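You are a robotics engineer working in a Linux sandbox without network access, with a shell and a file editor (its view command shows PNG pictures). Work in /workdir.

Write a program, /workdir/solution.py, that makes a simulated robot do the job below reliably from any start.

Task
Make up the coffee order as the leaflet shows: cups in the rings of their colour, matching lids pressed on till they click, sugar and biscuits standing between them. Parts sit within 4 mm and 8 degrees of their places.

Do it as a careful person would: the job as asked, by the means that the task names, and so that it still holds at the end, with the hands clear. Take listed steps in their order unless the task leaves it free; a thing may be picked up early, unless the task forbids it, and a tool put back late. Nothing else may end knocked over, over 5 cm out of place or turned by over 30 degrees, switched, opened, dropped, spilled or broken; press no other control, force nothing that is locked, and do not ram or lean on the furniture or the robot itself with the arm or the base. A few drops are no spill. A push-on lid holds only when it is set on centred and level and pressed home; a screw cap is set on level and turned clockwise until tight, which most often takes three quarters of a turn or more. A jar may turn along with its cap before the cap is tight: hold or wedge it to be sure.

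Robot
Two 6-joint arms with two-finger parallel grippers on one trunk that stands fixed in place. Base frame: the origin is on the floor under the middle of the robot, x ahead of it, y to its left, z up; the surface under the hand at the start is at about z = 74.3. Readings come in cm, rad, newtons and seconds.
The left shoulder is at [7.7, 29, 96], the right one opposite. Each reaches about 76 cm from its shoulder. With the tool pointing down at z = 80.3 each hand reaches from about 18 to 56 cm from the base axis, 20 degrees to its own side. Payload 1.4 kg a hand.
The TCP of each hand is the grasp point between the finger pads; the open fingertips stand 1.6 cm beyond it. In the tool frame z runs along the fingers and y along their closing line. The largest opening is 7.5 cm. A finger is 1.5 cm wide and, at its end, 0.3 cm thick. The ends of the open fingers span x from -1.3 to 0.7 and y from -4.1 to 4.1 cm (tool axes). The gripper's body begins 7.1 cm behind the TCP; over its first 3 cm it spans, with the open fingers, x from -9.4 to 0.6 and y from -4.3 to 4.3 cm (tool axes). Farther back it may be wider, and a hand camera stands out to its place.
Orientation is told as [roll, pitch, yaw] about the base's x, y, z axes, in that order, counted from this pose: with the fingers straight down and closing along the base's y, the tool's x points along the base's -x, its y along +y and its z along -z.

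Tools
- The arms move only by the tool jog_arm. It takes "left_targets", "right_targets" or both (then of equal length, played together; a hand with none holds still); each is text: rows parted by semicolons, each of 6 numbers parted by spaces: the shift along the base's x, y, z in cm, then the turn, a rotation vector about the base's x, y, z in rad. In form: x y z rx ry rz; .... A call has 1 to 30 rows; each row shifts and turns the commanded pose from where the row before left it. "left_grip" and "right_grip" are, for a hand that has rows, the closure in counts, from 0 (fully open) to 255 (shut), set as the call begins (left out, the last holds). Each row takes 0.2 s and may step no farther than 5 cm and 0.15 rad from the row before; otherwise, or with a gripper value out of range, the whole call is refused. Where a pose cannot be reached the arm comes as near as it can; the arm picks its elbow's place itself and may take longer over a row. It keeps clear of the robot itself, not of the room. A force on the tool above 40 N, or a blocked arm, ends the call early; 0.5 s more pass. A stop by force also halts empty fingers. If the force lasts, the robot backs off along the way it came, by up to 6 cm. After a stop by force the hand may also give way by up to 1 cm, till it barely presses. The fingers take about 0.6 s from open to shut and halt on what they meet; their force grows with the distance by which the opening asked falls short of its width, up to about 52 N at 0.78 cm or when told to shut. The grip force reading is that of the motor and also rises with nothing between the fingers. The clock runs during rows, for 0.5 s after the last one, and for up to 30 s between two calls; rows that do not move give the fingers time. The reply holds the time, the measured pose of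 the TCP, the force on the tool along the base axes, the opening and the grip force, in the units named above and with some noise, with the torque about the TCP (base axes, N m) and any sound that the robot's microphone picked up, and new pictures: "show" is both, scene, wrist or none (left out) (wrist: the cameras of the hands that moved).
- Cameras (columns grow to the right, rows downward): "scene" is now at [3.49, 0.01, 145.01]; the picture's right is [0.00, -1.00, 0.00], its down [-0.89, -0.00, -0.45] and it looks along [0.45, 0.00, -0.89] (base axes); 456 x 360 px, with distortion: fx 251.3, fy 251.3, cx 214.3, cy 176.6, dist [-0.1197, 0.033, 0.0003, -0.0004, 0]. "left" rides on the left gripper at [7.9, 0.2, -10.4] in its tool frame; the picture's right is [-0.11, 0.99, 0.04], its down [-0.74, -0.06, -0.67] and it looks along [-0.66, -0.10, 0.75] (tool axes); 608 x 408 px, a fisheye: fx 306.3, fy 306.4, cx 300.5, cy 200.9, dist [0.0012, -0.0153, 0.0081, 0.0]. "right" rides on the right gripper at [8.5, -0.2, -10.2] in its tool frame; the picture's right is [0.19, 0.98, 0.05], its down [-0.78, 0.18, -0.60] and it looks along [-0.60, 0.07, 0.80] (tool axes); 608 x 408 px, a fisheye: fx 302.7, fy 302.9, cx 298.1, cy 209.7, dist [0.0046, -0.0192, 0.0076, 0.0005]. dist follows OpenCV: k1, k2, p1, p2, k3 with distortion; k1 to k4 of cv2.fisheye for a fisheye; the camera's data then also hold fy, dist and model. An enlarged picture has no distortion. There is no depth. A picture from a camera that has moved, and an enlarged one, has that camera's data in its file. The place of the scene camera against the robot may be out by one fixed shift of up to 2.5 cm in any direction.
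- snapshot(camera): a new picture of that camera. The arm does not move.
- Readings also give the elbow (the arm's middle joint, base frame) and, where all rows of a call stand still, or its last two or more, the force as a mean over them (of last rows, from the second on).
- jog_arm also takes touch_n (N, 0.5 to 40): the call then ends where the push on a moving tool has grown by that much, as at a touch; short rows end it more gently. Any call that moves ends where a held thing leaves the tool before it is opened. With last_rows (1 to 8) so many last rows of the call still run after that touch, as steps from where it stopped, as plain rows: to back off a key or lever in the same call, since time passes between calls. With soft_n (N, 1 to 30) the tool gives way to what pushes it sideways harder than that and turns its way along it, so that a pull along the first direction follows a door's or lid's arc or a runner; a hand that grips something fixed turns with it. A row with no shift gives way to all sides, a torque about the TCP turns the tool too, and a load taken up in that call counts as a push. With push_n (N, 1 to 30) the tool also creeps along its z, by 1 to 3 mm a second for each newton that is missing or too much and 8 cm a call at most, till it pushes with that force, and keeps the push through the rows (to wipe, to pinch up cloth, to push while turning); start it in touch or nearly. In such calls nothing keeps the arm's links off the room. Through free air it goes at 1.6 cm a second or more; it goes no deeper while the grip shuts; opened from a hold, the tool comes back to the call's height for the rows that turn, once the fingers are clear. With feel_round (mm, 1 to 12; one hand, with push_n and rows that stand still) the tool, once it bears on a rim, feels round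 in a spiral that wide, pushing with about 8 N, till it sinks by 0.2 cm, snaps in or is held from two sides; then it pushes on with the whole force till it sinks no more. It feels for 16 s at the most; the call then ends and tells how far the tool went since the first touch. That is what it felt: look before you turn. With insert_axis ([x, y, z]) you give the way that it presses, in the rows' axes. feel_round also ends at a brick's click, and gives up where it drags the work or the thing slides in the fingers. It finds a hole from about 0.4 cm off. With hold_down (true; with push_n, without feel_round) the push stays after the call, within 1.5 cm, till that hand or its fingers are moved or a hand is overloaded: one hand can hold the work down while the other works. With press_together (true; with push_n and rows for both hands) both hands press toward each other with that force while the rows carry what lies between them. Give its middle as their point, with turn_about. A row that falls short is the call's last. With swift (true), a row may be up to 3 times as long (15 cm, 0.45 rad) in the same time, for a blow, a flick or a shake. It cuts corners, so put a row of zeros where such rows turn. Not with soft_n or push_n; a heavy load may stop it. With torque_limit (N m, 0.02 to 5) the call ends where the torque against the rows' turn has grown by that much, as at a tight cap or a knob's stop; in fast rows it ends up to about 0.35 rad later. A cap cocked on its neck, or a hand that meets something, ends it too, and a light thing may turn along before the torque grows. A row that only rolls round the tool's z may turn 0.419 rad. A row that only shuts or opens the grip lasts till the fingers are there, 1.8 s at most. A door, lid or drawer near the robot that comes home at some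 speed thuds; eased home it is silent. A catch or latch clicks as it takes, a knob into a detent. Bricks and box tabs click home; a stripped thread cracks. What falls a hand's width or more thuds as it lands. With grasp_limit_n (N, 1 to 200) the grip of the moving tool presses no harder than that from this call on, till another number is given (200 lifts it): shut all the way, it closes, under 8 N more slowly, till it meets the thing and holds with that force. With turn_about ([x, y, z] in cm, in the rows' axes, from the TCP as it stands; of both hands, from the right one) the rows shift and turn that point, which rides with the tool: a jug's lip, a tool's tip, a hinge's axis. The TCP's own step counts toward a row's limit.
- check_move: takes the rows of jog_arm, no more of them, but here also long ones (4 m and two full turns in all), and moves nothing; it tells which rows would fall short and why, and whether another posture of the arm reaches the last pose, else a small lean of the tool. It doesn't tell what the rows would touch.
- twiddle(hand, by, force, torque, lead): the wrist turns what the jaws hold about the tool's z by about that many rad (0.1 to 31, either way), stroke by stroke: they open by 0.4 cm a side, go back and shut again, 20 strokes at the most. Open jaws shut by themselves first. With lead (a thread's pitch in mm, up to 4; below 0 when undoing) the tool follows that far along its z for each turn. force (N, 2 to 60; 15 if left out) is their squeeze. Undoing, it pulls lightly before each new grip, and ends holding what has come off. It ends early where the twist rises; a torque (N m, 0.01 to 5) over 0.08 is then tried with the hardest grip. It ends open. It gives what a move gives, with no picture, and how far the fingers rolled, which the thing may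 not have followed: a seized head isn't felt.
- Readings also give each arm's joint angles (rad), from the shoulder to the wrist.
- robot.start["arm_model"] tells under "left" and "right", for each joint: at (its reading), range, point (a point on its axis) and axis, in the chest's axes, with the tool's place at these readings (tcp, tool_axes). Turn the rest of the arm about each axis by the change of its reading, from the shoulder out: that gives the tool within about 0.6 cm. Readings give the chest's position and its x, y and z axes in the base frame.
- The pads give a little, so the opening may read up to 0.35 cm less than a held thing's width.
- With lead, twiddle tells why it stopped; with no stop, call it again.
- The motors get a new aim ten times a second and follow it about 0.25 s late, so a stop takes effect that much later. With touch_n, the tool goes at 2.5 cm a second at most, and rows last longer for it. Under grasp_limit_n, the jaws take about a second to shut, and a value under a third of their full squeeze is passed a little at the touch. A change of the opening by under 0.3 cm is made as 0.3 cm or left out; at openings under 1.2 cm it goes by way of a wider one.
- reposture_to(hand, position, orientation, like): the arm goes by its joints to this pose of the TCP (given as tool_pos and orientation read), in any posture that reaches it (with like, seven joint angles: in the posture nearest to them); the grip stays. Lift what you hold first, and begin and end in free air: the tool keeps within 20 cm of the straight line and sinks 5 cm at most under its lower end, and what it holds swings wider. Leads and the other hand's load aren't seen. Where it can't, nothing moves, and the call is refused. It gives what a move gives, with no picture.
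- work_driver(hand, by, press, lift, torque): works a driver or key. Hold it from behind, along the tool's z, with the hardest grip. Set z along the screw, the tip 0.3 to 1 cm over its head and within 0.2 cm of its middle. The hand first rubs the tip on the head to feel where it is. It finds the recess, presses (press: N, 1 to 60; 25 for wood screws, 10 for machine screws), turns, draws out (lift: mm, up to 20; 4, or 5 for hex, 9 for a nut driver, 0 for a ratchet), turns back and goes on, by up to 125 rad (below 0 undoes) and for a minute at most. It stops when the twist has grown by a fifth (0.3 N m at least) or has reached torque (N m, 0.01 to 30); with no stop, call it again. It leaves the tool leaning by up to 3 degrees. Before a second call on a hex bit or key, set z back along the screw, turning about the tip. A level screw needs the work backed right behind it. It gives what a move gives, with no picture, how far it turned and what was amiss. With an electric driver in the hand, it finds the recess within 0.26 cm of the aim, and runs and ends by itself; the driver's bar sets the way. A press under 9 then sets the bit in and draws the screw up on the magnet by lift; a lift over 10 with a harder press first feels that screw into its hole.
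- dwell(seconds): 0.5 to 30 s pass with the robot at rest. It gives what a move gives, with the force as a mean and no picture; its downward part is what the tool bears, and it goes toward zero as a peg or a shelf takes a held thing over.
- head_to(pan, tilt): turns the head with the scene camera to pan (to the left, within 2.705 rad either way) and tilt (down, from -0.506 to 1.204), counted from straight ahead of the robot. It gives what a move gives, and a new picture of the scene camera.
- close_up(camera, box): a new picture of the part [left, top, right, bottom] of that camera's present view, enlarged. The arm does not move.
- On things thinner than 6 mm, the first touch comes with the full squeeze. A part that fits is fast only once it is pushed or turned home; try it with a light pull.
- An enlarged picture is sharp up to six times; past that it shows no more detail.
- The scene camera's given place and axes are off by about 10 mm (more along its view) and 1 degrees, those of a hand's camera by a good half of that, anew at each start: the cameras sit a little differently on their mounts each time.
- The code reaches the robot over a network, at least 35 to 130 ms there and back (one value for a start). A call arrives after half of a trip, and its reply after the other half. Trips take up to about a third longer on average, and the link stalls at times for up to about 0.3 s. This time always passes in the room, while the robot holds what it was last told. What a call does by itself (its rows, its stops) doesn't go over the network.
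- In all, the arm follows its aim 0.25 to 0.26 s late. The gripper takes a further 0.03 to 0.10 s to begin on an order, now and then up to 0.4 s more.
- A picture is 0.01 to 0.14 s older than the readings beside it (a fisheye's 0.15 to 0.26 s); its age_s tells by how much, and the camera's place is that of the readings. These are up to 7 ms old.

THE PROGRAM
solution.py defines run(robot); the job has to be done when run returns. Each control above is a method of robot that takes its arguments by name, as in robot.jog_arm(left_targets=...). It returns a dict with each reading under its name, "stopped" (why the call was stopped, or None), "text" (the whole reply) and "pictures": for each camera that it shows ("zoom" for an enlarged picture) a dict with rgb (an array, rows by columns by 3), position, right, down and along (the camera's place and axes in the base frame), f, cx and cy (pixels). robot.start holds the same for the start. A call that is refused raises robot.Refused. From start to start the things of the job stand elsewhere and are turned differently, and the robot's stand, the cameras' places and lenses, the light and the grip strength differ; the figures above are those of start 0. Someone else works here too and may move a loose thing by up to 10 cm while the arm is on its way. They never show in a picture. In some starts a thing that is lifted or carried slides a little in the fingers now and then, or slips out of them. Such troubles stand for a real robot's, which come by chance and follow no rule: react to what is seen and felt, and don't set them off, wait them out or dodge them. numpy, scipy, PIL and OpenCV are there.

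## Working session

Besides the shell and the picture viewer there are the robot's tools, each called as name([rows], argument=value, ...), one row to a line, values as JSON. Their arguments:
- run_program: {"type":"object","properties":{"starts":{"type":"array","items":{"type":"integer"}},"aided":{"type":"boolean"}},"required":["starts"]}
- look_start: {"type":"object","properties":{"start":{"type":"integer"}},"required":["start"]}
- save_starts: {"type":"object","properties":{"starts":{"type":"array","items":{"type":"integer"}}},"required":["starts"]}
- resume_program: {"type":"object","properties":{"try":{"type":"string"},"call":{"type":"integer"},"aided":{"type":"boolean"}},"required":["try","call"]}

Start 0 reads:
t: 0.0
left_tool_pos: [30.87, 13.43, 101.06]
left_orientation: [-0.019, -0.019, 0.0]
left_ft_force: [0.4, 1.0, 1.1]
left_moment: [-0.01, 0.0, 0.0]
left_gripper_width: 7.5
left_grip_force: 0.0
left_joint angles: [0.511, 0.229, 0.0, 1.445, 1.442, 1.564, 0.511]
left_elbow: [13.0, 26.1, 121.7]
right_tool_pos: [30.18, -14.09, 100.47]
right_orientation: [0.009, 0.0, 0.002]
right_ft_force: [-0.3, -0.3, -0.8]
right_moment: [0.03, -0.02, 0.01]
right_gripper_width: 7.5
right_grip_force: 0.0
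right_joint angles: [0.504, 0.213, 0.0, 1.492, 1.433, 1.564, 0.503]
right_elbow: [12.59, -26.32, 121.8]
chest position: [-0.0, -0.0, 96.0]
chest axes: [[1.0, -0.0002, 0.0], [0.0002, 1.0, 0.0], [0.0, 0.0, 1.0]]
head pan, tilt: [0.0, 1.103]
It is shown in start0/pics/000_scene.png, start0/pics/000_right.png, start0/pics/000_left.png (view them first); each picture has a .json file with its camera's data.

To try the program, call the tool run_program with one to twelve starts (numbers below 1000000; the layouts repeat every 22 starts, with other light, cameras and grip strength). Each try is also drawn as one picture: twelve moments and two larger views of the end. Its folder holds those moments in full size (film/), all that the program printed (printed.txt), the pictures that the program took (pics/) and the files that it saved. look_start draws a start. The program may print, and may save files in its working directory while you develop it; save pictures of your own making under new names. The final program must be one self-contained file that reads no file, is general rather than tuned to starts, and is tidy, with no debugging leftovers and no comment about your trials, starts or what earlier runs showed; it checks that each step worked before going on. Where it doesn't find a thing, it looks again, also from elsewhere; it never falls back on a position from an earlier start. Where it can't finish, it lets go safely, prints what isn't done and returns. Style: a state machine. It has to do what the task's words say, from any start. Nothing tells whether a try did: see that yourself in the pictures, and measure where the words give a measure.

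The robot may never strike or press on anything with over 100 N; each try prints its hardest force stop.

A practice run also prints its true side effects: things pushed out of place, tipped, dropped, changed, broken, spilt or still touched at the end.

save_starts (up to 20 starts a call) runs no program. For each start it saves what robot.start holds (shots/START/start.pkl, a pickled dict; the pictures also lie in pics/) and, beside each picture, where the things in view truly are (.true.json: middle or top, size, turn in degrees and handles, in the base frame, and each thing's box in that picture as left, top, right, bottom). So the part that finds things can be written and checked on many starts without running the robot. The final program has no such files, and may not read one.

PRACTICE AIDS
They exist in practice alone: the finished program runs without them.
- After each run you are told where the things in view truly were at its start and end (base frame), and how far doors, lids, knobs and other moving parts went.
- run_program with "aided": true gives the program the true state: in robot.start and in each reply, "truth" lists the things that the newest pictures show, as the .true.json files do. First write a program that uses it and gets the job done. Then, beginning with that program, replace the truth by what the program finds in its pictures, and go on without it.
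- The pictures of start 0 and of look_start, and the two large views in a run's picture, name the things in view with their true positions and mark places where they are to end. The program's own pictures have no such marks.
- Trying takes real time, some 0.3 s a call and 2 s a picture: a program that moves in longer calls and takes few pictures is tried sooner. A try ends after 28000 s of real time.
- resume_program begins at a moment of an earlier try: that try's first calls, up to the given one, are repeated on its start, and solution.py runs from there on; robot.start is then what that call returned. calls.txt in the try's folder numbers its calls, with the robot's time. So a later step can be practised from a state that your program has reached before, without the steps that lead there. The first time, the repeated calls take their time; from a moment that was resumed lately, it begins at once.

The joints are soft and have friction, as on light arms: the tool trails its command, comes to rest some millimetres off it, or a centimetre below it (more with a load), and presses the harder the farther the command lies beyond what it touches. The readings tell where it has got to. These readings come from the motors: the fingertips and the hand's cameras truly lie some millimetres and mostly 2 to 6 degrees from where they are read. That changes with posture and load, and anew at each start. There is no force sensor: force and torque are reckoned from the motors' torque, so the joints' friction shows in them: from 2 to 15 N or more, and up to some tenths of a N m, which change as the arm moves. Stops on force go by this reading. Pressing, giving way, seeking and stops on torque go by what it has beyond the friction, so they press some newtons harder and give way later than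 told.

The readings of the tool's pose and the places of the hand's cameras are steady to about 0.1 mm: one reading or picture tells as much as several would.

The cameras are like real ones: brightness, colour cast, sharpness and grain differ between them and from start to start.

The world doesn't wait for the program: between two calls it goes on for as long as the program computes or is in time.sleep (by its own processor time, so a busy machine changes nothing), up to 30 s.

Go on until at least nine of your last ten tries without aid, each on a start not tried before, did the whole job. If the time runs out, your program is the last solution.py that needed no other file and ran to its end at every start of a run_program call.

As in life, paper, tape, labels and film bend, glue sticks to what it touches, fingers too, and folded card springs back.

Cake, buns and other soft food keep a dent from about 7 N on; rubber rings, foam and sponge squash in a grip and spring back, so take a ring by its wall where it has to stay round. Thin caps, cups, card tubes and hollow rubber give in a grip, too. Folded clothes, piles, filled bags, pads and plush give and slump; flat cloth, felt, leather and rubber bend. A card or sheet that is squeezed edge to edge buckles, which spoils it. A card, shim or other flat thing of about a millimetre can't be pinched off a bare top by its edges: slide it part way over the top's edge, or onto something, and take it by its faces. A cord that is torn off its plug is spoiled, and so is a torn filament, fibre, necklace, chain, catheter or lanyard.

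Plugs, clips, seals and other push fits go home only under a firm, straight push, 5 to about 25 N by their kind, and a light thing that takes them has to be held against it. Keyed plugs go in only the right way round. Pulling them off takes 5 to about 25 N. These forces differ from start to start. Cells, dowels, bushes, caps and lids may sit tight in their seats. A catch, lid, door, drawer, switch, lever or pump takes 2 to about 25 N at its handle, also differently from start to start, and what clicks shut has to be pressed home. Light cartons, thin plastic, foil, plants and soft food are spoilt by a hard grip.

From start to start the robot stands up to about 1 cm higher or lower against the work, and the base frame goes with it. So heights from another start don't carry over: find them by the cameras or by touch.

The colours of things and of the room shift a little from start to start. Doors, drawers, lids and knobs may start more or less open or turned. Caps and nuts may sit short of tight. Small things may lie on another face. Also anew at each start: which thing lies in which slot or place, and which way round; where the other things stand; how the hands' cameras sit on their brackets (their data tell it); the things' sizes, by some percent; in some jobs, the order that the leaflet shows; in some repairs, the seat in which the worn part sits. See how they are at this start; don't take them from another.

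```bash
cd /workdir && ls -laR . | head -50 && cat start0/pics/*.json && nproc && free -g && python3 -c "import cv2, scipy, numpy; print(cv2.__version__, scipy.__version__, numpy.__version__)"; python3 --version; pip list 2>/dev/null
```

```text
.:
total 16
drwxr-xr-x  4 agent agent 4096 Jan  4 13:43 .
drwxr-xr-x 22 root  root  4096 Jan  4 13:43 ..
drwxr-xr-x  2 agent agent 4096 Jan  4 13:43 pics
drwxr-xr-x  3 agent agent 4096 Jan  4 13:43 start0

./pics:
total 8
drwxr-xr-x 2 agent agent 4096 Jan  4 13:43 .
drwxr-xr-x 4 agent agent 4096 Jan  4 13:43 ..

./start0:
total 12
drwxr-xr-x 3 agent agent 4096 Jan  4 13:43 .
drwxr-xr-x 4 agent agent 4096 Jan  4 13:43 ..
drwxr-xr-x 2 agent agent 4096 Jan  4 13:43 pics

./start0/pics:
total 1004
drwxr-xr-x 2 agent agent   4096 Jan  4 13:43 .
drwxr-xr-x 3 agent agent   4096 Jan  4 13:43 ..
-rw-r--r-- 1 agent agent    270 Jan  1  1970 000_left.json
-rw-r--r-- 1 agent agent 389476 Jan  1  1970 000_left.png
-rw-r--r-- 1 agent agent    273 Jan  1  1970 000_right.json
-rw-r--r-- 1 agent agent 366589 Jan  1  1970 000_right.png
-rw-r--r-- 1 agent agent    269 Jan  1  1970 000_scene.json
-rw-r--r-- 1 agent agent 242355 Jan  1  1970 000_scene.png
{"position": [22.81, 13.75, 111.27], "right": [0.1126, 0.9921, -0.0555], "down": [0.7314, -0.045, 0.6805], "along": [0.6726, -0.1172, -0.7307], "f": 306.3, "cx": 300.5, "cy": 200.9, "fy": 306.4, "dist": [0.0012, -0.0153, 0.0081, 0.0], "model": "fisheye", "age_s": 0.232}{"position": [21.72, -14.37, 110.67], "right": [-0.1879, 0.9812, -0.0459], "down": [0.7786, 0.1772, 0.602], "along": [0.5988, 0.0774, -0.7972], "f": 302.7, "cx": 298.1, "cy": 209.7, "fy": 302.9, "dist": [0.0046, -0.0192, 0.0076, 0.0005], "model": "fisheye", "age_s": 0.199}{"position": [3.49, 0.01, 145.01], "right": [0.0004, -1.0, 0.0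], "down": [-0.8929, -0.0004, -0.4503], "along": [0.4503, 0.0002, -0.8929], "f": 251.3, "cx": 214.3, "cy": 176.6, "fy": 251.3, "dist": [-0.1197, 0.033, 0.0003, -0.0004, 0], "model": "radial", "age_s": 0.031}2
               total        used        free      shared  buff/cache   available
Mem:               3           0           3           0           0           3
Swap:              0           0           0
4.12.0 1.16.1 2.3.5
Python 3.13.15
```

View /workdir/start0/pics/000_scene.png

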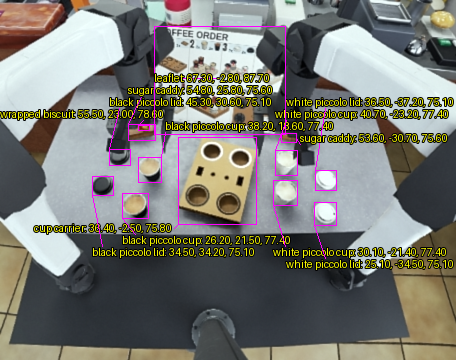

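View /workdir/start0/pics/000_right.png

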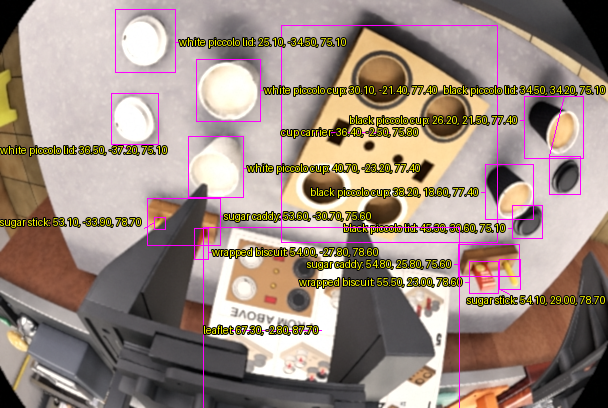

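View /workdir/start0/pics/000_left.png

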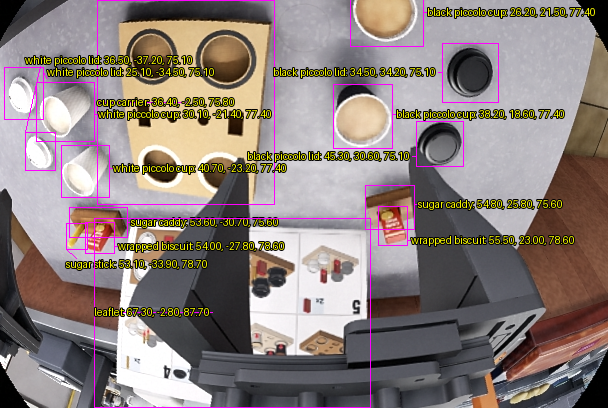

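save_starts(starts=[0,1,2,3,4,5,6,7,8,9])

```text
shots/0: start.pkl, pics/000_scene.true.json, pics/000_right.true.json, pics/000_left.true.json
shots/1: start.pkl, pics/000_scene.true.json, pics/000_right.true.json, pics/000_left.true.json
shots/2: start.pkl, pics/000_scene.true.json, pics/000_right.true.json, pics/000_left.true.json
shots/3: start.pkl, pics/000_scene.true.json, pics/000_right.true.json, pics/000_left.true.json
shots/4: start.pkl, pics/000_scene.true.json, pics/000_right.true.json, pics/000_left.true.json
shots/5: start.pkl, pics/000_scene.true.json, pics/000_right.true.json, pics/000_left.true.json
shots/6: start.pkl, pics/000_scene.true.json, pics/000_right.true.json, pics/000_left.true.json
shots/7: start.pkl, pics/000_scene.true.json, pics/000_right.true.json, pics/000_left.true.json
shots/8: start.pkl, pics/000_scene.true.json, pics/000_right.true.json, pics/000_left.true.json
shots/9: start.pkl, pics/000_scene.true.json, pics/000_right.true.json, pics/000_left.true.json
```

```bash
cd /workdir && ls -R shots | head -30; cat shots/0/pics/*scene.true.json; python3 -c "
import pickle
d=pickle.load(open('shots/0/start.pkl','rb'))
for k,v in d.items():
    if k=='pictures':
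        for c,p in v.items(): print(c,{a:(b if a!='rgb' else b.shape) for a,b in p.items()})
    else: print(k,v)
"
```

```text
shots:
0
1
2
3
4
5
6
7
8
9

shots/0:
pics
start.pkl

shots/0/pics:
000_left.json
000_left.png
000_left.true.json
000_right.json
000_right.png
000_right.true.json
000_scene.json
000_scene.png
000_scene.true.json

shots/1:
pics
start.pkl
{"time_s": 0.0, "things": [{"name": "cup carrier", "centre": [36.4, -2.5, 75.8], "size": [25.0, 18.4, 3.1], "yaw": -16.0, "tilt": 0, "foot_top_z": [74.3, 77.3], "box": [178, 137, 256, 224]}, {"name": "black piccolo cup", "centre": [26.2, 21.5, 77.4], "size": [6.3, 6.3, 6.3], "yaw": -111.0, "tilt": 0, "foot_top_z": [74.3, 80.6], "box": [122, 193, 148, 218]}, {"name": "black piccolo cup", "centre": [38.2, 18.6, 77.4], "size": [6.3, 6.3, 6.3], "yaw": -131.0, "tilt": 0, "foot_top_z": [74.3, 80.6], "box": [138, 157, 161, 182]}, {"name": "white piccolo cup", "centre": [30.1, -21.4, 77.4], "size": [6.3, 6.3, 6.3], "yaw": -76.0, "tilt": 0, "foot_top_z": [74.3, 80.6], "box": [273, 180, 297, 205]}, {"name": "white piccolo cup", "centre": [40.7, -23.2, 77.4], "size": [6.3, 6.3, 6.3], "yaw": -111.0, "tilt": 0, "foot_top_z": [74.3, 80.6], "box": [275, 150, 297, 175]}, {"name": "wrapped biscuit", "centre": [55.5, 23.0, 78.6], "size": [3.1, 1.6, 7.4], "yaw": 103.0, "tilt": 0, "foot_top_z": [74.9, 82.3], "box": [138, 125, 149, 130]}, {"name": "sugar stick", "centre": [54.1, 29.0, 78.7], "corners": [[54.1, 29.6, 76.0], [53.5, 28.7, 76.0], [54.1, 28.3, 76.0], [54.7, 29.3, 76.0]], "top_z": 82.5}, {"name": "wrapped biscuit", "centre": [54.0, -27.8, 78.6], "size": [3.1, 1.6, 7.4], "yaw": 73.0, "tilt": 0, "foot_top_z": [74.9, 82.3]}, {"name": "sugar stick", "centre": [53.1, -33.9, 78.7], "corners": [[52.9, -33.3, 80.3], [52.5, -33.7,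 76.0], [53.3, -34.6, 76.0], [53.7, -34.1, 80.3]], "top_z": 82.5}, {"name": "black piccolo lid", "centre": [34.5, 34.2, 75.1], "size": [6.9, 6.9, 1.6], "yaw": -78.0, "tilt": 0, "foot_top_z": [74.3, 75.9], "box": [92, 176, 113, 195]}, {"name": "black piccolo lid", "centre": [45.3, 30.6, 75.1], "size": [6.9, 6.9, 1.6], "yaw": -50.0, "tilt": 0, "foot_top_z": [74.3, 75.9], "box": [109, 149, 130, 165]}, {"name": "white piccolo lid", "centre": [25.1, -34.5, 75.1], "size": [6.9, 6.9, 1.6], "yaw": -20.0, "tilt": 0, "foot_top_z": [74.3, 75.9], "box": [314, 202, 336, 225]}, {"name": "white piccolo lid", "centre": [36.5, -37.2, 75.1], "size": [6.9, 6.9, 1.6], "yaw": 7.0, "tilt": 0, "foot_top_z": [74.3, 75.9], "box": [315, 170, 336, 190]}, {"name": "sugar caddy", "centre": [54.8, 25.8, 75.6], "size": [11.9, 4.5, 2.7], "yaw": -77.0, "tilt": 0, "foot_top_z": [74.3, 76.9], "box": [128, 124, 155, 140]}, {"name": "sugar caddy", "centre": [53.6, -30.7, 75.6], "size": [11.9, 4.5, 2.7], "yaw": -99.0, "tilt": 0, "foot_top_z": [74.3, 76.9], "box": [281, 133, 296, 142]}, {"name": "leaflet", "centre": [67.3, -2.8, 87.7], "size": [42.5, 19.5, 26.8], "yaw": -99.0, "tilt": 0, "foot_top_z": [74.3, 101.1], "box": [154, 26, 285, 134]}]}stopped None
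text t: 0.0
left_tool_pos: [30.87, 13.43, 101.06]
left_orientation: [-0.019, -0.019, 0.0]
left_ft_force: [0.4, 1.0, 1.1]
left_moment: [-0.01, 0.0, 0.0]
left_gripper_width: 7.5
left_grip_force: 0.0
left_joint angles: [0.511, 0.229, 0.0, 1.445, 1.442, 1.564, 0.511]
left_elbow: [13.0, 26.1, 121.7]
right_tool_pos: [30.18, -14.09, 100.47]
right_orientation: [0.009, 0.0, 0.002]
right_ft_force: [-0.3, -0.3, -0.8]
right_moment: [0.03, -0.02, 0.01]
right_gripper_width: 7.5
right_grip_force: 0.0
right_joint angles: [0.504, 0.213, 0.0, 1.492, 1.433, 1.564, 0.503]
right_elbow: [12.59, -26.32, 121.8]
chest position: [-0.0, -0.0, 96.0]
chest axes: [[1.0, -0.0002, 0.0], [0.0002, 1.0, 0.0], [0.0, 0.0, 1.0]]
head pan, tilt: [0.0, 1.103]
t 0.0
left_tool_pos [30.87, 13.43, 101.06]
left_orientation [-0.019, -0.019, 0.0]
left_ft_force [0.4, 1.0, 1.1]
left_moment [-0.01, 0.0, 0.0]
left_gripper_width 7.5
left_grip_force 0.0
left_joint angles [0.511, 0.229, 0.0, 1.445, 1.442, 1.564, 0.511]
left_elbow [13.0, 26.1, 121.7]
right_tool_pos [30.18, -14.09, 100.47]
right_orientation [0.009, 0.0, 0.002]
right_ft_force [-0.3, -0.3, -0.8]
right_moment [0.03, -0.02, 0.01]
right_gripper_width 7.5
right_grip_force 0.0
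right_joint angles [0.504, 0.213, 0.0, 1.492, 1.433, 1.564, 0.503]
right_elbow [12.59, -26.32, 121.8]
chest position [-0.0, -0.0, 96.0]
chest axes [[1.0, -0.0002, 0.0], [0.0002, 1.0, 0.0], [0.0, 0.0, 1.0]]
head pan, tilt [0.0, 1.103]
scene {'position': array([3.4900e+00, 1.0000e-02, 1.4501e+02]), 'right': array([ 4.e-04, -1.e+00,  0.e+00]), 'down': array([-8.929e-01, -4.000e-04, -4.503e-01]), 'along': array([ 4.503e-01,  2.000e-04, -8.929e-01]), 'f': 251.3, 'cx': 214.3, 'cy': 176.6, 'fy': 251.3, 'dist': array([-0.1197,  0.033 ,  0.0003, -0.0004,  0.    ]), 'model': 'radial', 'age_s': 0.031, 'rgb': (360, 456, 3)}
right {'position': array([ 21.72, -14.37, 110.67]), 'right': array([-0.1879,  0.9812, -0.0459]), 'down': array([0.7786, 0.1772, 0.602 ]), 'along': array([ 0.5988,  0.0774, -0.7972]), 'f': 302.7, 'cx': 298.1, 'cy': 209.7, 'fy': 302.9, 'dist': array([ 0.0046, -0.0192,  0.0076,  0.0005]), 'model': 'fisheye', 'age_s': 0.199, 'rgb': (408, 608, 3)}
left {'position': array([ 22.81,  13.75, 111.27]), 'right': array([ 0.1126,  0.9921, -0.0555]), 'down': array([ 0.7314, -0.045 ,  0.6805]), 'along': array([ 0.6726, -0.1172, -0.7307]), 'f': 306.3, 'cx': 300.5, 'cy': 200.9, 'fy': 306.4, 'dist': array([ 0.0012, -0.0153,  0.0081,  0.    ]), 'model': 'fisheye', 'age_s': 0.232, 'rgb': (408, 608, 3)}
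arm_model {'left': {'at': [0.51138, 0.22951, 0.0, 1.44426, 1.44147, 1.56329, 0.51156], 'range': [[-2.58309, 3.01942], [-1.53589, 2.05949], [0.0, 0.0], [0.03491, 3.05433], [-1.53589, 1.53589], [0.03491, 3.10669], [-2.05949, 2.05949]], 'point': [[6.0, 30.0, -4.09], [7.74, 29.02, 0.0], [7.74, 29.02, 0.0], [12.98, 26.08, 25.71], [34.77, 13.85, 29.16], [38.38, 11.83, 21.87], [35.01, 13.69, 18.23]], 'axis': [[0.0, 0.0, -1.0], [0.4893, 0.8721, 0.0], [0.0, 0.0, 0.0], [0.4893, 0.8721, 0.0], [0.4893, 0.8721, 0.0], [0.8718, -0.4892, 0.0264], [-0.0193, 0.0194, 0.9996]], 'slides': [False, False, False, False, False, False, False], 'tcp': [30.86, 13.44, 5.05], 'tool_axes': [[-0.9998, -0.0002, -0.0193], [0.0001, 0.9998, -0.0194], [0.0193, -0.0194, -0.9996]]}, 'right': {'at': [0.50423, 0.21223, 0.0, 1.49208, 1.43379, 1.56312, 0.50283], 'range': [[-2.58309, 3.01942], [-1.53589, 2.05949], [0.0, 0.0], [0.03491, 3.05433], [-1.53589, 1.53589], [0.03491, 3.10669], [-2.05949, 2.05949]], 'point': [[6.0, -30.0, -4.09], [7.75, -29.03, 0.0], [7.75, -29.03, 0.0], [12.62, -26.34, 25.81], [34.58, -14.23, 28.49], [38.06, -12.31, 21.1], [34.6, -14.19, 17.56]], 'axis': [[0.0, 0.0, 1.0], [-0.4832, 0.8755, 0.0], [0.0, 0.0, 0.0], [-0.4832, 0.8755, 0.0], [-0.4832, 0.8755, 0.0], [-0.8755, -0.4832, -0.0034], [-0.0007, 0.0084, -1.0]], 'slides': [False, False, False, False, False, False, False], 'tcp': [30.19, -14.08, 4.46], 'tool_axes': [[-1.0, -0.0014, 0.0007], [-0.0014, 1.0, 0.0084], [-0.0007, 0.0084, -1.0]]}}
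```

```bash
cd /workdir && mkdir -p v && cat > mont.py <<'E'
import sys, cv2, numpy as np
def mont(files, out, cols=3, s=1.0):
    ims=[cv2.imread(f) if isinstance(f,str) else f for f in files]
    ims=[cv2.resize(i,None,fx=s,fy=s,interpolation=cv2.INTER_CUBIC if s>1 else cv2.INTER_AREA) for i in ims]
    h=max(i.shape[0] for i in ims); w=max(i.shape[1] for i in ims)
    rows=(len(ims)+cols-1)//cols
    M=np.zeros((rows*h,cols*w,3),np.uint8)
    for k,i in enumerate(ims):
        M[k//cols*h:k//cols*h+i.shape[0],k%cols*w:k%cols*w+i.shape[1]]=i
    cv2.imwrite(out,M)
if __name__=='__main__':
    mont(sys.argv[4:],sys.argv[1],int(sys.argv[2]),float(sys.argv[3]))
E
python3 mont.py v/a.png 3 1.2 shots/{0,1,2,3,4,5,6,7,8}/pics/000_scene.png
cat > solution.py <<'E'
import numpy as np
def run(robot):
    r=robot.jog_arm(left_targets=";".join(["-1 3 0 0 0 0"]*7),right_targets=";".join(["-1 -3 0 0 0 0"]*7),show="both")
    print(r['text'])
    print({k:v for k,v in r.items() if k not in('pictures','text')})
    r=robot.close_up(camera="scene",box=[150,20,290,135])
    print(r['text'])
    print({k:(v if k!='rgb' else v.shape) for k,v in r['pictures']['zoom'].items()})
    r=robot.close_up(camera="scene",box=[150,20,226,80])
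    r=robot.close_up(camera="scene",box=[214,20,290,80])
    r=robot.close_up(camera="scene",box=[150,75,226,135])
    r=robot.close_up(camera="scene",box=[214,75,290,135])
    r=robot.close_up(camera="scene",box=[160,130,280,230])
    r=robot.close_up(camera="scene",box=[80,110,200,225])
    r=robot.close_up(camera="scene",box=[250,110,370,225])
    r=robot.close_up(camera="left",box=[200,100,400,300])
    print({k:(v if k!='rgb' else v.shape) for k,v in r['pictures']['zoom'].items()})
    r=robot.head_to(pan=0,tilt=0.8)
    print(r['text'])
E
```

```text
(no output)
```

View /workdir/v/a.png

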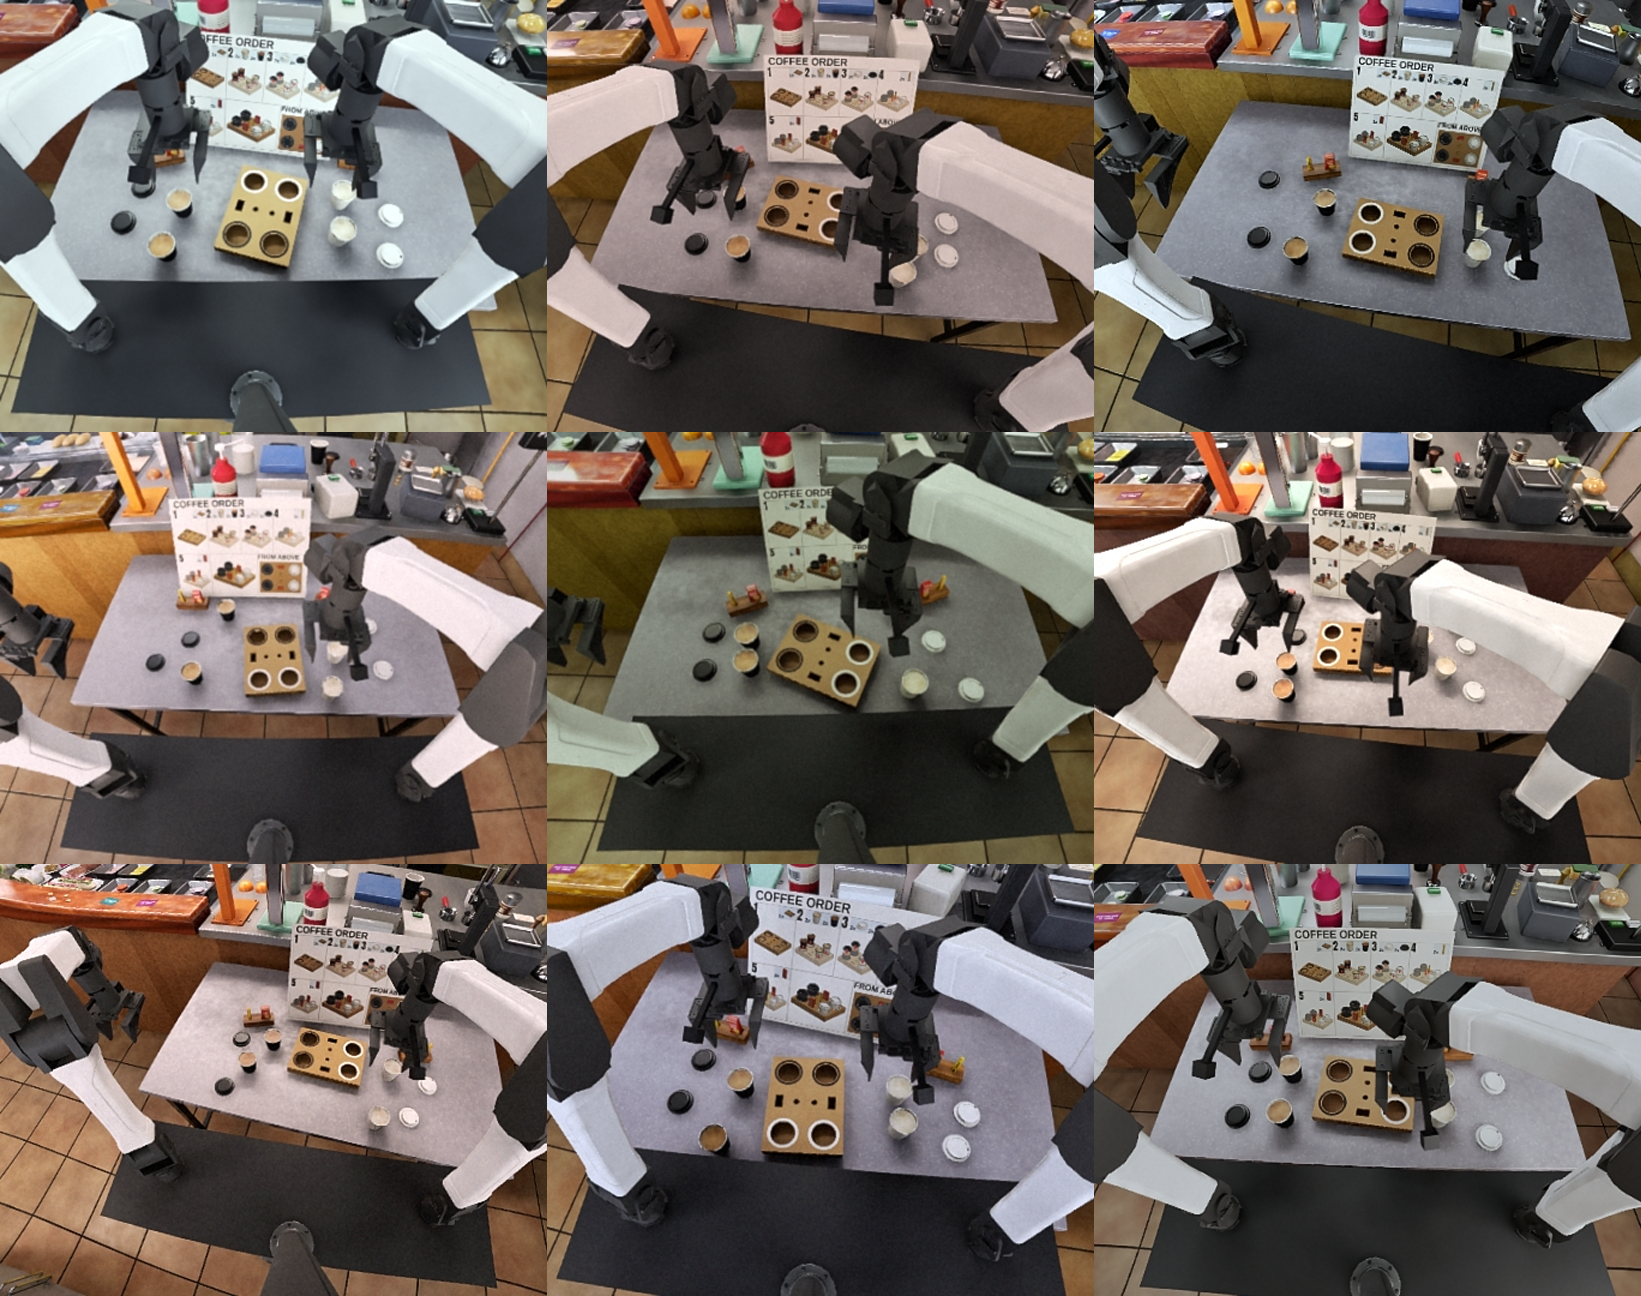

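run_program(starts=[0], aided=true)

```text
start 0: the program ran to its end; ended at 4 s after 11 calls; force stops 0; side effects: none; picture: runs/002_start0/film.png
truly, at the start (base frame, cm): cup carrier middle [36.4, -2.5, 75.8], turned -16.0 degrees; black piccolo cup middle [26.2, 21.5, 77.4], turned -111.0 degrees; black piccolo cup middle [38.2, 18.6, 77.4], turned -131.0 degrees; white piccolo cup middle [30.1, -21.4, 77.4], turned -76.0 degrees; white piccolo cup middle [40.7, -23.2, 77.4], turned -111.0 degrees; wrapped biscuit middle [55.5, 23.0, 78.6], turned 103.0 degrees; sugar stick middle [54.1, 29.0, 78.7]; wrapped biscuit middle [54.0, -27.8, 78.6], turned 73.0 degrees; sugar stick middle [53.1, -33.9, 78.7]; black piccolo lid middle [34.5, 34.2, 75.1], turned -78.0 degrees; black piccolo lid middle [45.3, 30.6, 75.1], turned -50.0 degrees; white piccolo lid middle [25.1, -34.5, 75.1], turned -20.0 degrees; white piccolo lid middle [36.5, -37.2, 75.1], turned 7.0 degrees; sugar caddy middle [54.8, 25.8, 75.6], turned -77.0 degrees; sugar caddy middle [53.6, -30.7, 75.6], turned -99.0 degrees; leaflet middle [67.3, -2.8, 87.7], turned -99.0 degrees
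truly, at the end (base frame, cm): cup carrier middle [36.4, -2.5, 75.8], turned -16.0 degrees; black piccolo cup middle [26.2, 21.5, 77.4], turned -111.0 degrees; black piccolo cup middle [38.2, 18.6, 77.4], turned -131.0 degrees; white piccolo cup middle [30.1, -21.4, 77.4], turned -76.0 degrees; white piccolo cup middle [40.7, -23.2, 77.4], turned -111.0 degrees; wrapped biscuit middle [55.5, 23.0, 78.6], turned 103.0 degrees; sugar stick middle [54.1, 29.0, 78.7]; wrapped biscuit middle [54.0, -27.8, 78.6], turned 73.0 degrees; sugar stick middle [53.1, -33.9, 78.7]; black piccolo lid middle [34.5, 34.2, 75.1], turned -78.0 degrees; black piccolo lid middle [45.3, 30.6, 75.1], turned -50.0 degrees; white piccolo lid middle [25.1, -34.5, 75.1], turned -20.0 degrees; white piccolo lid middle [36.5, -37.2, 75.1], turned 7.0 degrees; sugar caddy middle [53.6, -30.7, 75.6], turned -99.0 degrees; sugar caddy middle [54.8, 25.8, 75.6], turned -77.0 degrees
[54.1, 28.3, 76.0], [54.7, 29.3, 76.0]], 'top_z': 82.5}, {'name': 'wrapped biscuit', 'centre': [54.0, -27.8, 78.6], 'size': [3.1, 1.6, 7.4], 'yaw': 73.0, 'tilt': 0, 'foot_top_z': [74.9, 82.3]}, {'name': 'sugar stick', 'centre': [53.1, -33.9, 78.7], 'corners': [[52.9, -33.3, 80.3], [52.5, -33.7, 76.0], [53.3, -34.6, 76.0], [53.7, -34.1, 80.3]], 'top_z': 82.5}, {'name': 'black piccolo lid', 'centre': [34.5, 34.2, 75.1], 'size': [6.9, 6.9, 1.6], 'yaw': -78.0, 'tilt': 0, 'foot_top_z': [74.3, 75.9]}, {'name': 'black piccolo lid', 'centre': [45.3, 30.6, 75.1], 'size': [6.9, 6.9, 1.6], 'yaw': -50.0, 'tilt': 0, 'foot_top_z': [74.3, 75.9]}, {'name': 'white piccolo lid', 'centre': [25.1, -34.5, 75.1], 'size': [6.9, 6.9, 1.6], 'yaw': -20.0, 'tilt': 0, 'foot_top_z': [74.3, 75.9]}, {'name': 'white piccolo lid', 'centre': [36.5, -37.2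, 75.1], 'size': [6.9, 6.9, 1.6], 'yaw': 7.0, 'tilt': 0, 'foot_top_z': [74.3, 75.9]}, {'name': 'sugar caddy', 'centre': [53.6, -30.7, 75.6], 'size': [11.9, 4.5, 2.7], 'yaw': -99.0, 'tilt': 0, 'foot_top_z': [74.3, 76.9]}, {'name': 'sugar caddy', 'centre': [54.8, 25.8, 75.6], 'size': [11.9, 4.5, 2.7], 'yaw': -77.0, 'tilt': 0, 'foot_top_z': [74.3, 76.9]}]}
2.90 times; it has an f, cx and cy of its own
{'position': array([3.4800e+00, 1.0000e-02, 1.4501e+02]), 'right': array([ 6.e-04, -1.e+00,  0.e+00]), 'down': array([-8.929e-01, -5.000e-04, -4.503e-01]), 'along': array([ 4.503e-01,  3.000e-04, -8.929e-01]), 'f': 728.4, 'cx': 209.9, 'cy': 480.5, 'age_s': 0.02, 'rgb': (360, 456, 3)}
{'position': array([ 16.  ,  34.67, 111.24]), 'right': array([ 0.1131,  0.9924, -0.0487]), 'down': array([ 0.7355, -0.0506,  0.6756]), 'along': array([ 0.668 , -0.1122, -0.7356]), 'f': 863.0, 'cx': 305.5, 'cy': 306.7, 'age_s': 0.243, 'rgb': (608, 608, 3)}
t: 3.8
left_tool_pos: [24.01, 34.39, 100.98]
left_orientation: [-0.012, -0.014, 0.0]
left_ft_force: [1.7, 0.7, 0.1]
left_moment: [0.03, 0.02, -0.01]
left_gripper_width: 7.5
left_grip_force: 0.2
left_joint angles: [-0.204, -0.171, 0.0, 1.861, 1.44, 1.557, -0.204]
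left_elbow: [3.61, 29.5, 122.01]
right_tool_pos: [23.46, -35.18, 100.63]
right_orientation: [0.005, -0.007, 0.0]
right_ft_force: [0.7, -0.3, 0.4]
right_moment: [-0.03, -0.03, 0.01]
right_gripper_width: 7.5
right_grip_force: 0.0
right_joint angles: [-0.237, -0.18, 0.0, 1.885, 1.433, 1.564, -0.237]
right_elbow: [3.28, -29.41, 121.99]
chest position: [-0.0, -0.0, 96.0]
chest axes: [[1.0, 0.0, 0.0], [0.0, 1.0, 0.0], [0.0, 0.0, 1.0]]
head pan, tilt: [0.0, 0.799]
```

```bash
cd /workdir && ls -R runs/002_start0; cat runs/002_start0/calls.txt; head -c 2500 runs/002_start0/printed.txt; cd runs/002_start0/pics; python3 /workdir/mont.py /workdir/v/a.png 2 1.8 $(ls *zoom*.png | sed -n 2,5p);  python3 /workdir/mont.py /workdir/v/b.png 2 1.4 $(ls *zoom*.png | sed -n 6,9p)
```

```text
runs/002_start0:
calls.txt
film
film.png
pics
printed.txt
solution.py

runs/002_start0/film:
00_0s.png
01_0s.png
02_2s.png
03_2s.png
04_2s.png
05_2s.png
06_4s.png
07_4s.png
08_4s.png
09_4s.png
10_4s.png
11_4s.png

runs/002_start0/pics:
000_left.json
000_left.png
000_right.json
000_right.png
000_scene.json
000_scene.png
001_left.json
001_left.png
001_right.json
001_right.png
001_scene.json
001_scene.png
002_zoom.json
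002_zoom.png
003_zoom.json
003_zoom.png
004_zoom.json
004_zoom.png
005_zoom.json
005_zoom.png
006_zoom.json
006_zoom.png
007_zoom.json
007_zoom.png
008_zoom.json
008_zoom.png
009_zoom.json
009_zoom.png
010_zoom.json
010_zoom.png
011_scene.json
011_scene.png
1 2.0 s jog_arm
2 2.0 s close_up
3 2.1 s close_up
4 2.2 s close_up
5 2.2 s close_up
6 2.3 s close_up
7 2.3 s close_up
8 2.4 s close_up
9 2.5 s close_up
10 2.5 s close_up
11 3.8 s head_to
t: 2.0
left_tool_pos: [24.01, 34.4, 100.98]
left_orientation: [-0.012, -0.014, -0.002]
left_ft_force: [2.8, -0.3, 2.0]
left_moment: [0.04, 0.05, 0.06]
left_gripper_width: 7.5
left_grip_force: 0.0
left_joint angles: [-0.204, -0.171, 0.0, 1.861, 1.44, 1.555, -0.206]
left_elbow: [3.61, 29.5, 122.01]
right_tool_pos: [23.43, -35.19, 100.63]
right_orientation: [0.005, -0.005, 0.0]
right_ft_force: [2.7, -0.2, 0.8]
right_moment: [0.0, -0.04, -0.04]
right_gripper_width: 7.5
right_grip_force: 0.1
right_joint angles: [-0.239, -0.182, 0.0, 1.885, 1.433, 1.564, -0.237]
right_elbow: [3.3, -29.29, 122.0]
left joints allow a turn about the tool's z of: [1.92, -2.443]
right joints allow a turn about the tool's z of: [2.443, -1.92]
chest position: [-0.0, -0.0, 96.0]
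chest axes: [[1.0, 0.0, 0.0], [0.0, 1.0, 0.0], [0.0, 0.0, 1.0]]
head pan, tilt: [0.0, 1.103]
{'stopped': None, 't': 2.0, 'left_tool_pos': [24.01, 34.4, 100.98], 'left_orientation': [-0.012, -0.014, -0.002], 'left_ft_force': [2.8, -0.3, 2.0], 'left_moment': [0.04, 0.05, 0.06], 'left_gripper_width': 7.5, 'left_grip_force': 0.0, 'left_joint angles': [-0.204, -0.171, 0.0, 1.861, 1.44, 1.555, -0.206], 'left_elbow': [3.61, 29.5, 122.01], 'right_tool_pos': [23.43, -35.19, 100.63], 'right_orientation': [0.005, -0.005, 0.0], 'right_ft_force': [2.7, -0.2, 0.8], 'right_moment': [0.0, -0.04, -0.04], 'right_gripper_width': 7.5, 'right_grip_force': 0.1, 'right_joint angles': [-0.239, -0.182, 0.0, 1.885, 1.433, 1.564, -0.237], 'right_elbow': [3.3, -29.29, 122.0], "left joints allow a turn about the tool's z of": [1.92, -2.443], "right joints allow a turn about the tool's z of": [2.443, -1.92], 'chest position': [-0.0, -0.0, 96.0], 'chest axes': [[1.0, 0.0, 0.0], [0.0, 1.0, 0.0], [0.0, 0.0, 1.0]], 'head pan, tilt': [0.0, 1.103], 'truth': [{'name': 'cup carrier', 'centre': [36.4, -2.5, 75.8], 'size': [25.0, 18.4, 3.1], 'yaw': -16.0, 'tilt': 0, 'foot_top_z': [74.3, 77.3]}, {'name': 'black piccolo cup', 'centre': [26.2, 21.5, 77.4], 'size': [6.3, 6.3, 6.3], 'yaw': -111.0, 'tilt': 0, 'foot_top_z': [74.3, 80.6]}, {'name': 'black piccolo cup', 'centre': [38.2, 18.6, 77.4], 'size': [6.3, 6.3, 6.3], 'yaw': -131.0, 'tilt': 0, 'foot_top_z': [74.3, 80.6]}, {'name': 'white piccolo cup', 'centre': [30.1, -21.4, 77.4], 'size': [6.3, 6.3, 6.3], 'yaw': -76.0, 'tilt': 0, 'foot_top_z': [74.3, 80.6]}, {'name': 'white piccolo cup', 'centre': [40.7, -23.2, 77.4], 'size': [6.3, 6.3, 6.3], 'yaw': -111.0, 'tilt': 0, 'foot_top_z': [74.3, 80.6]}, {'name
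```

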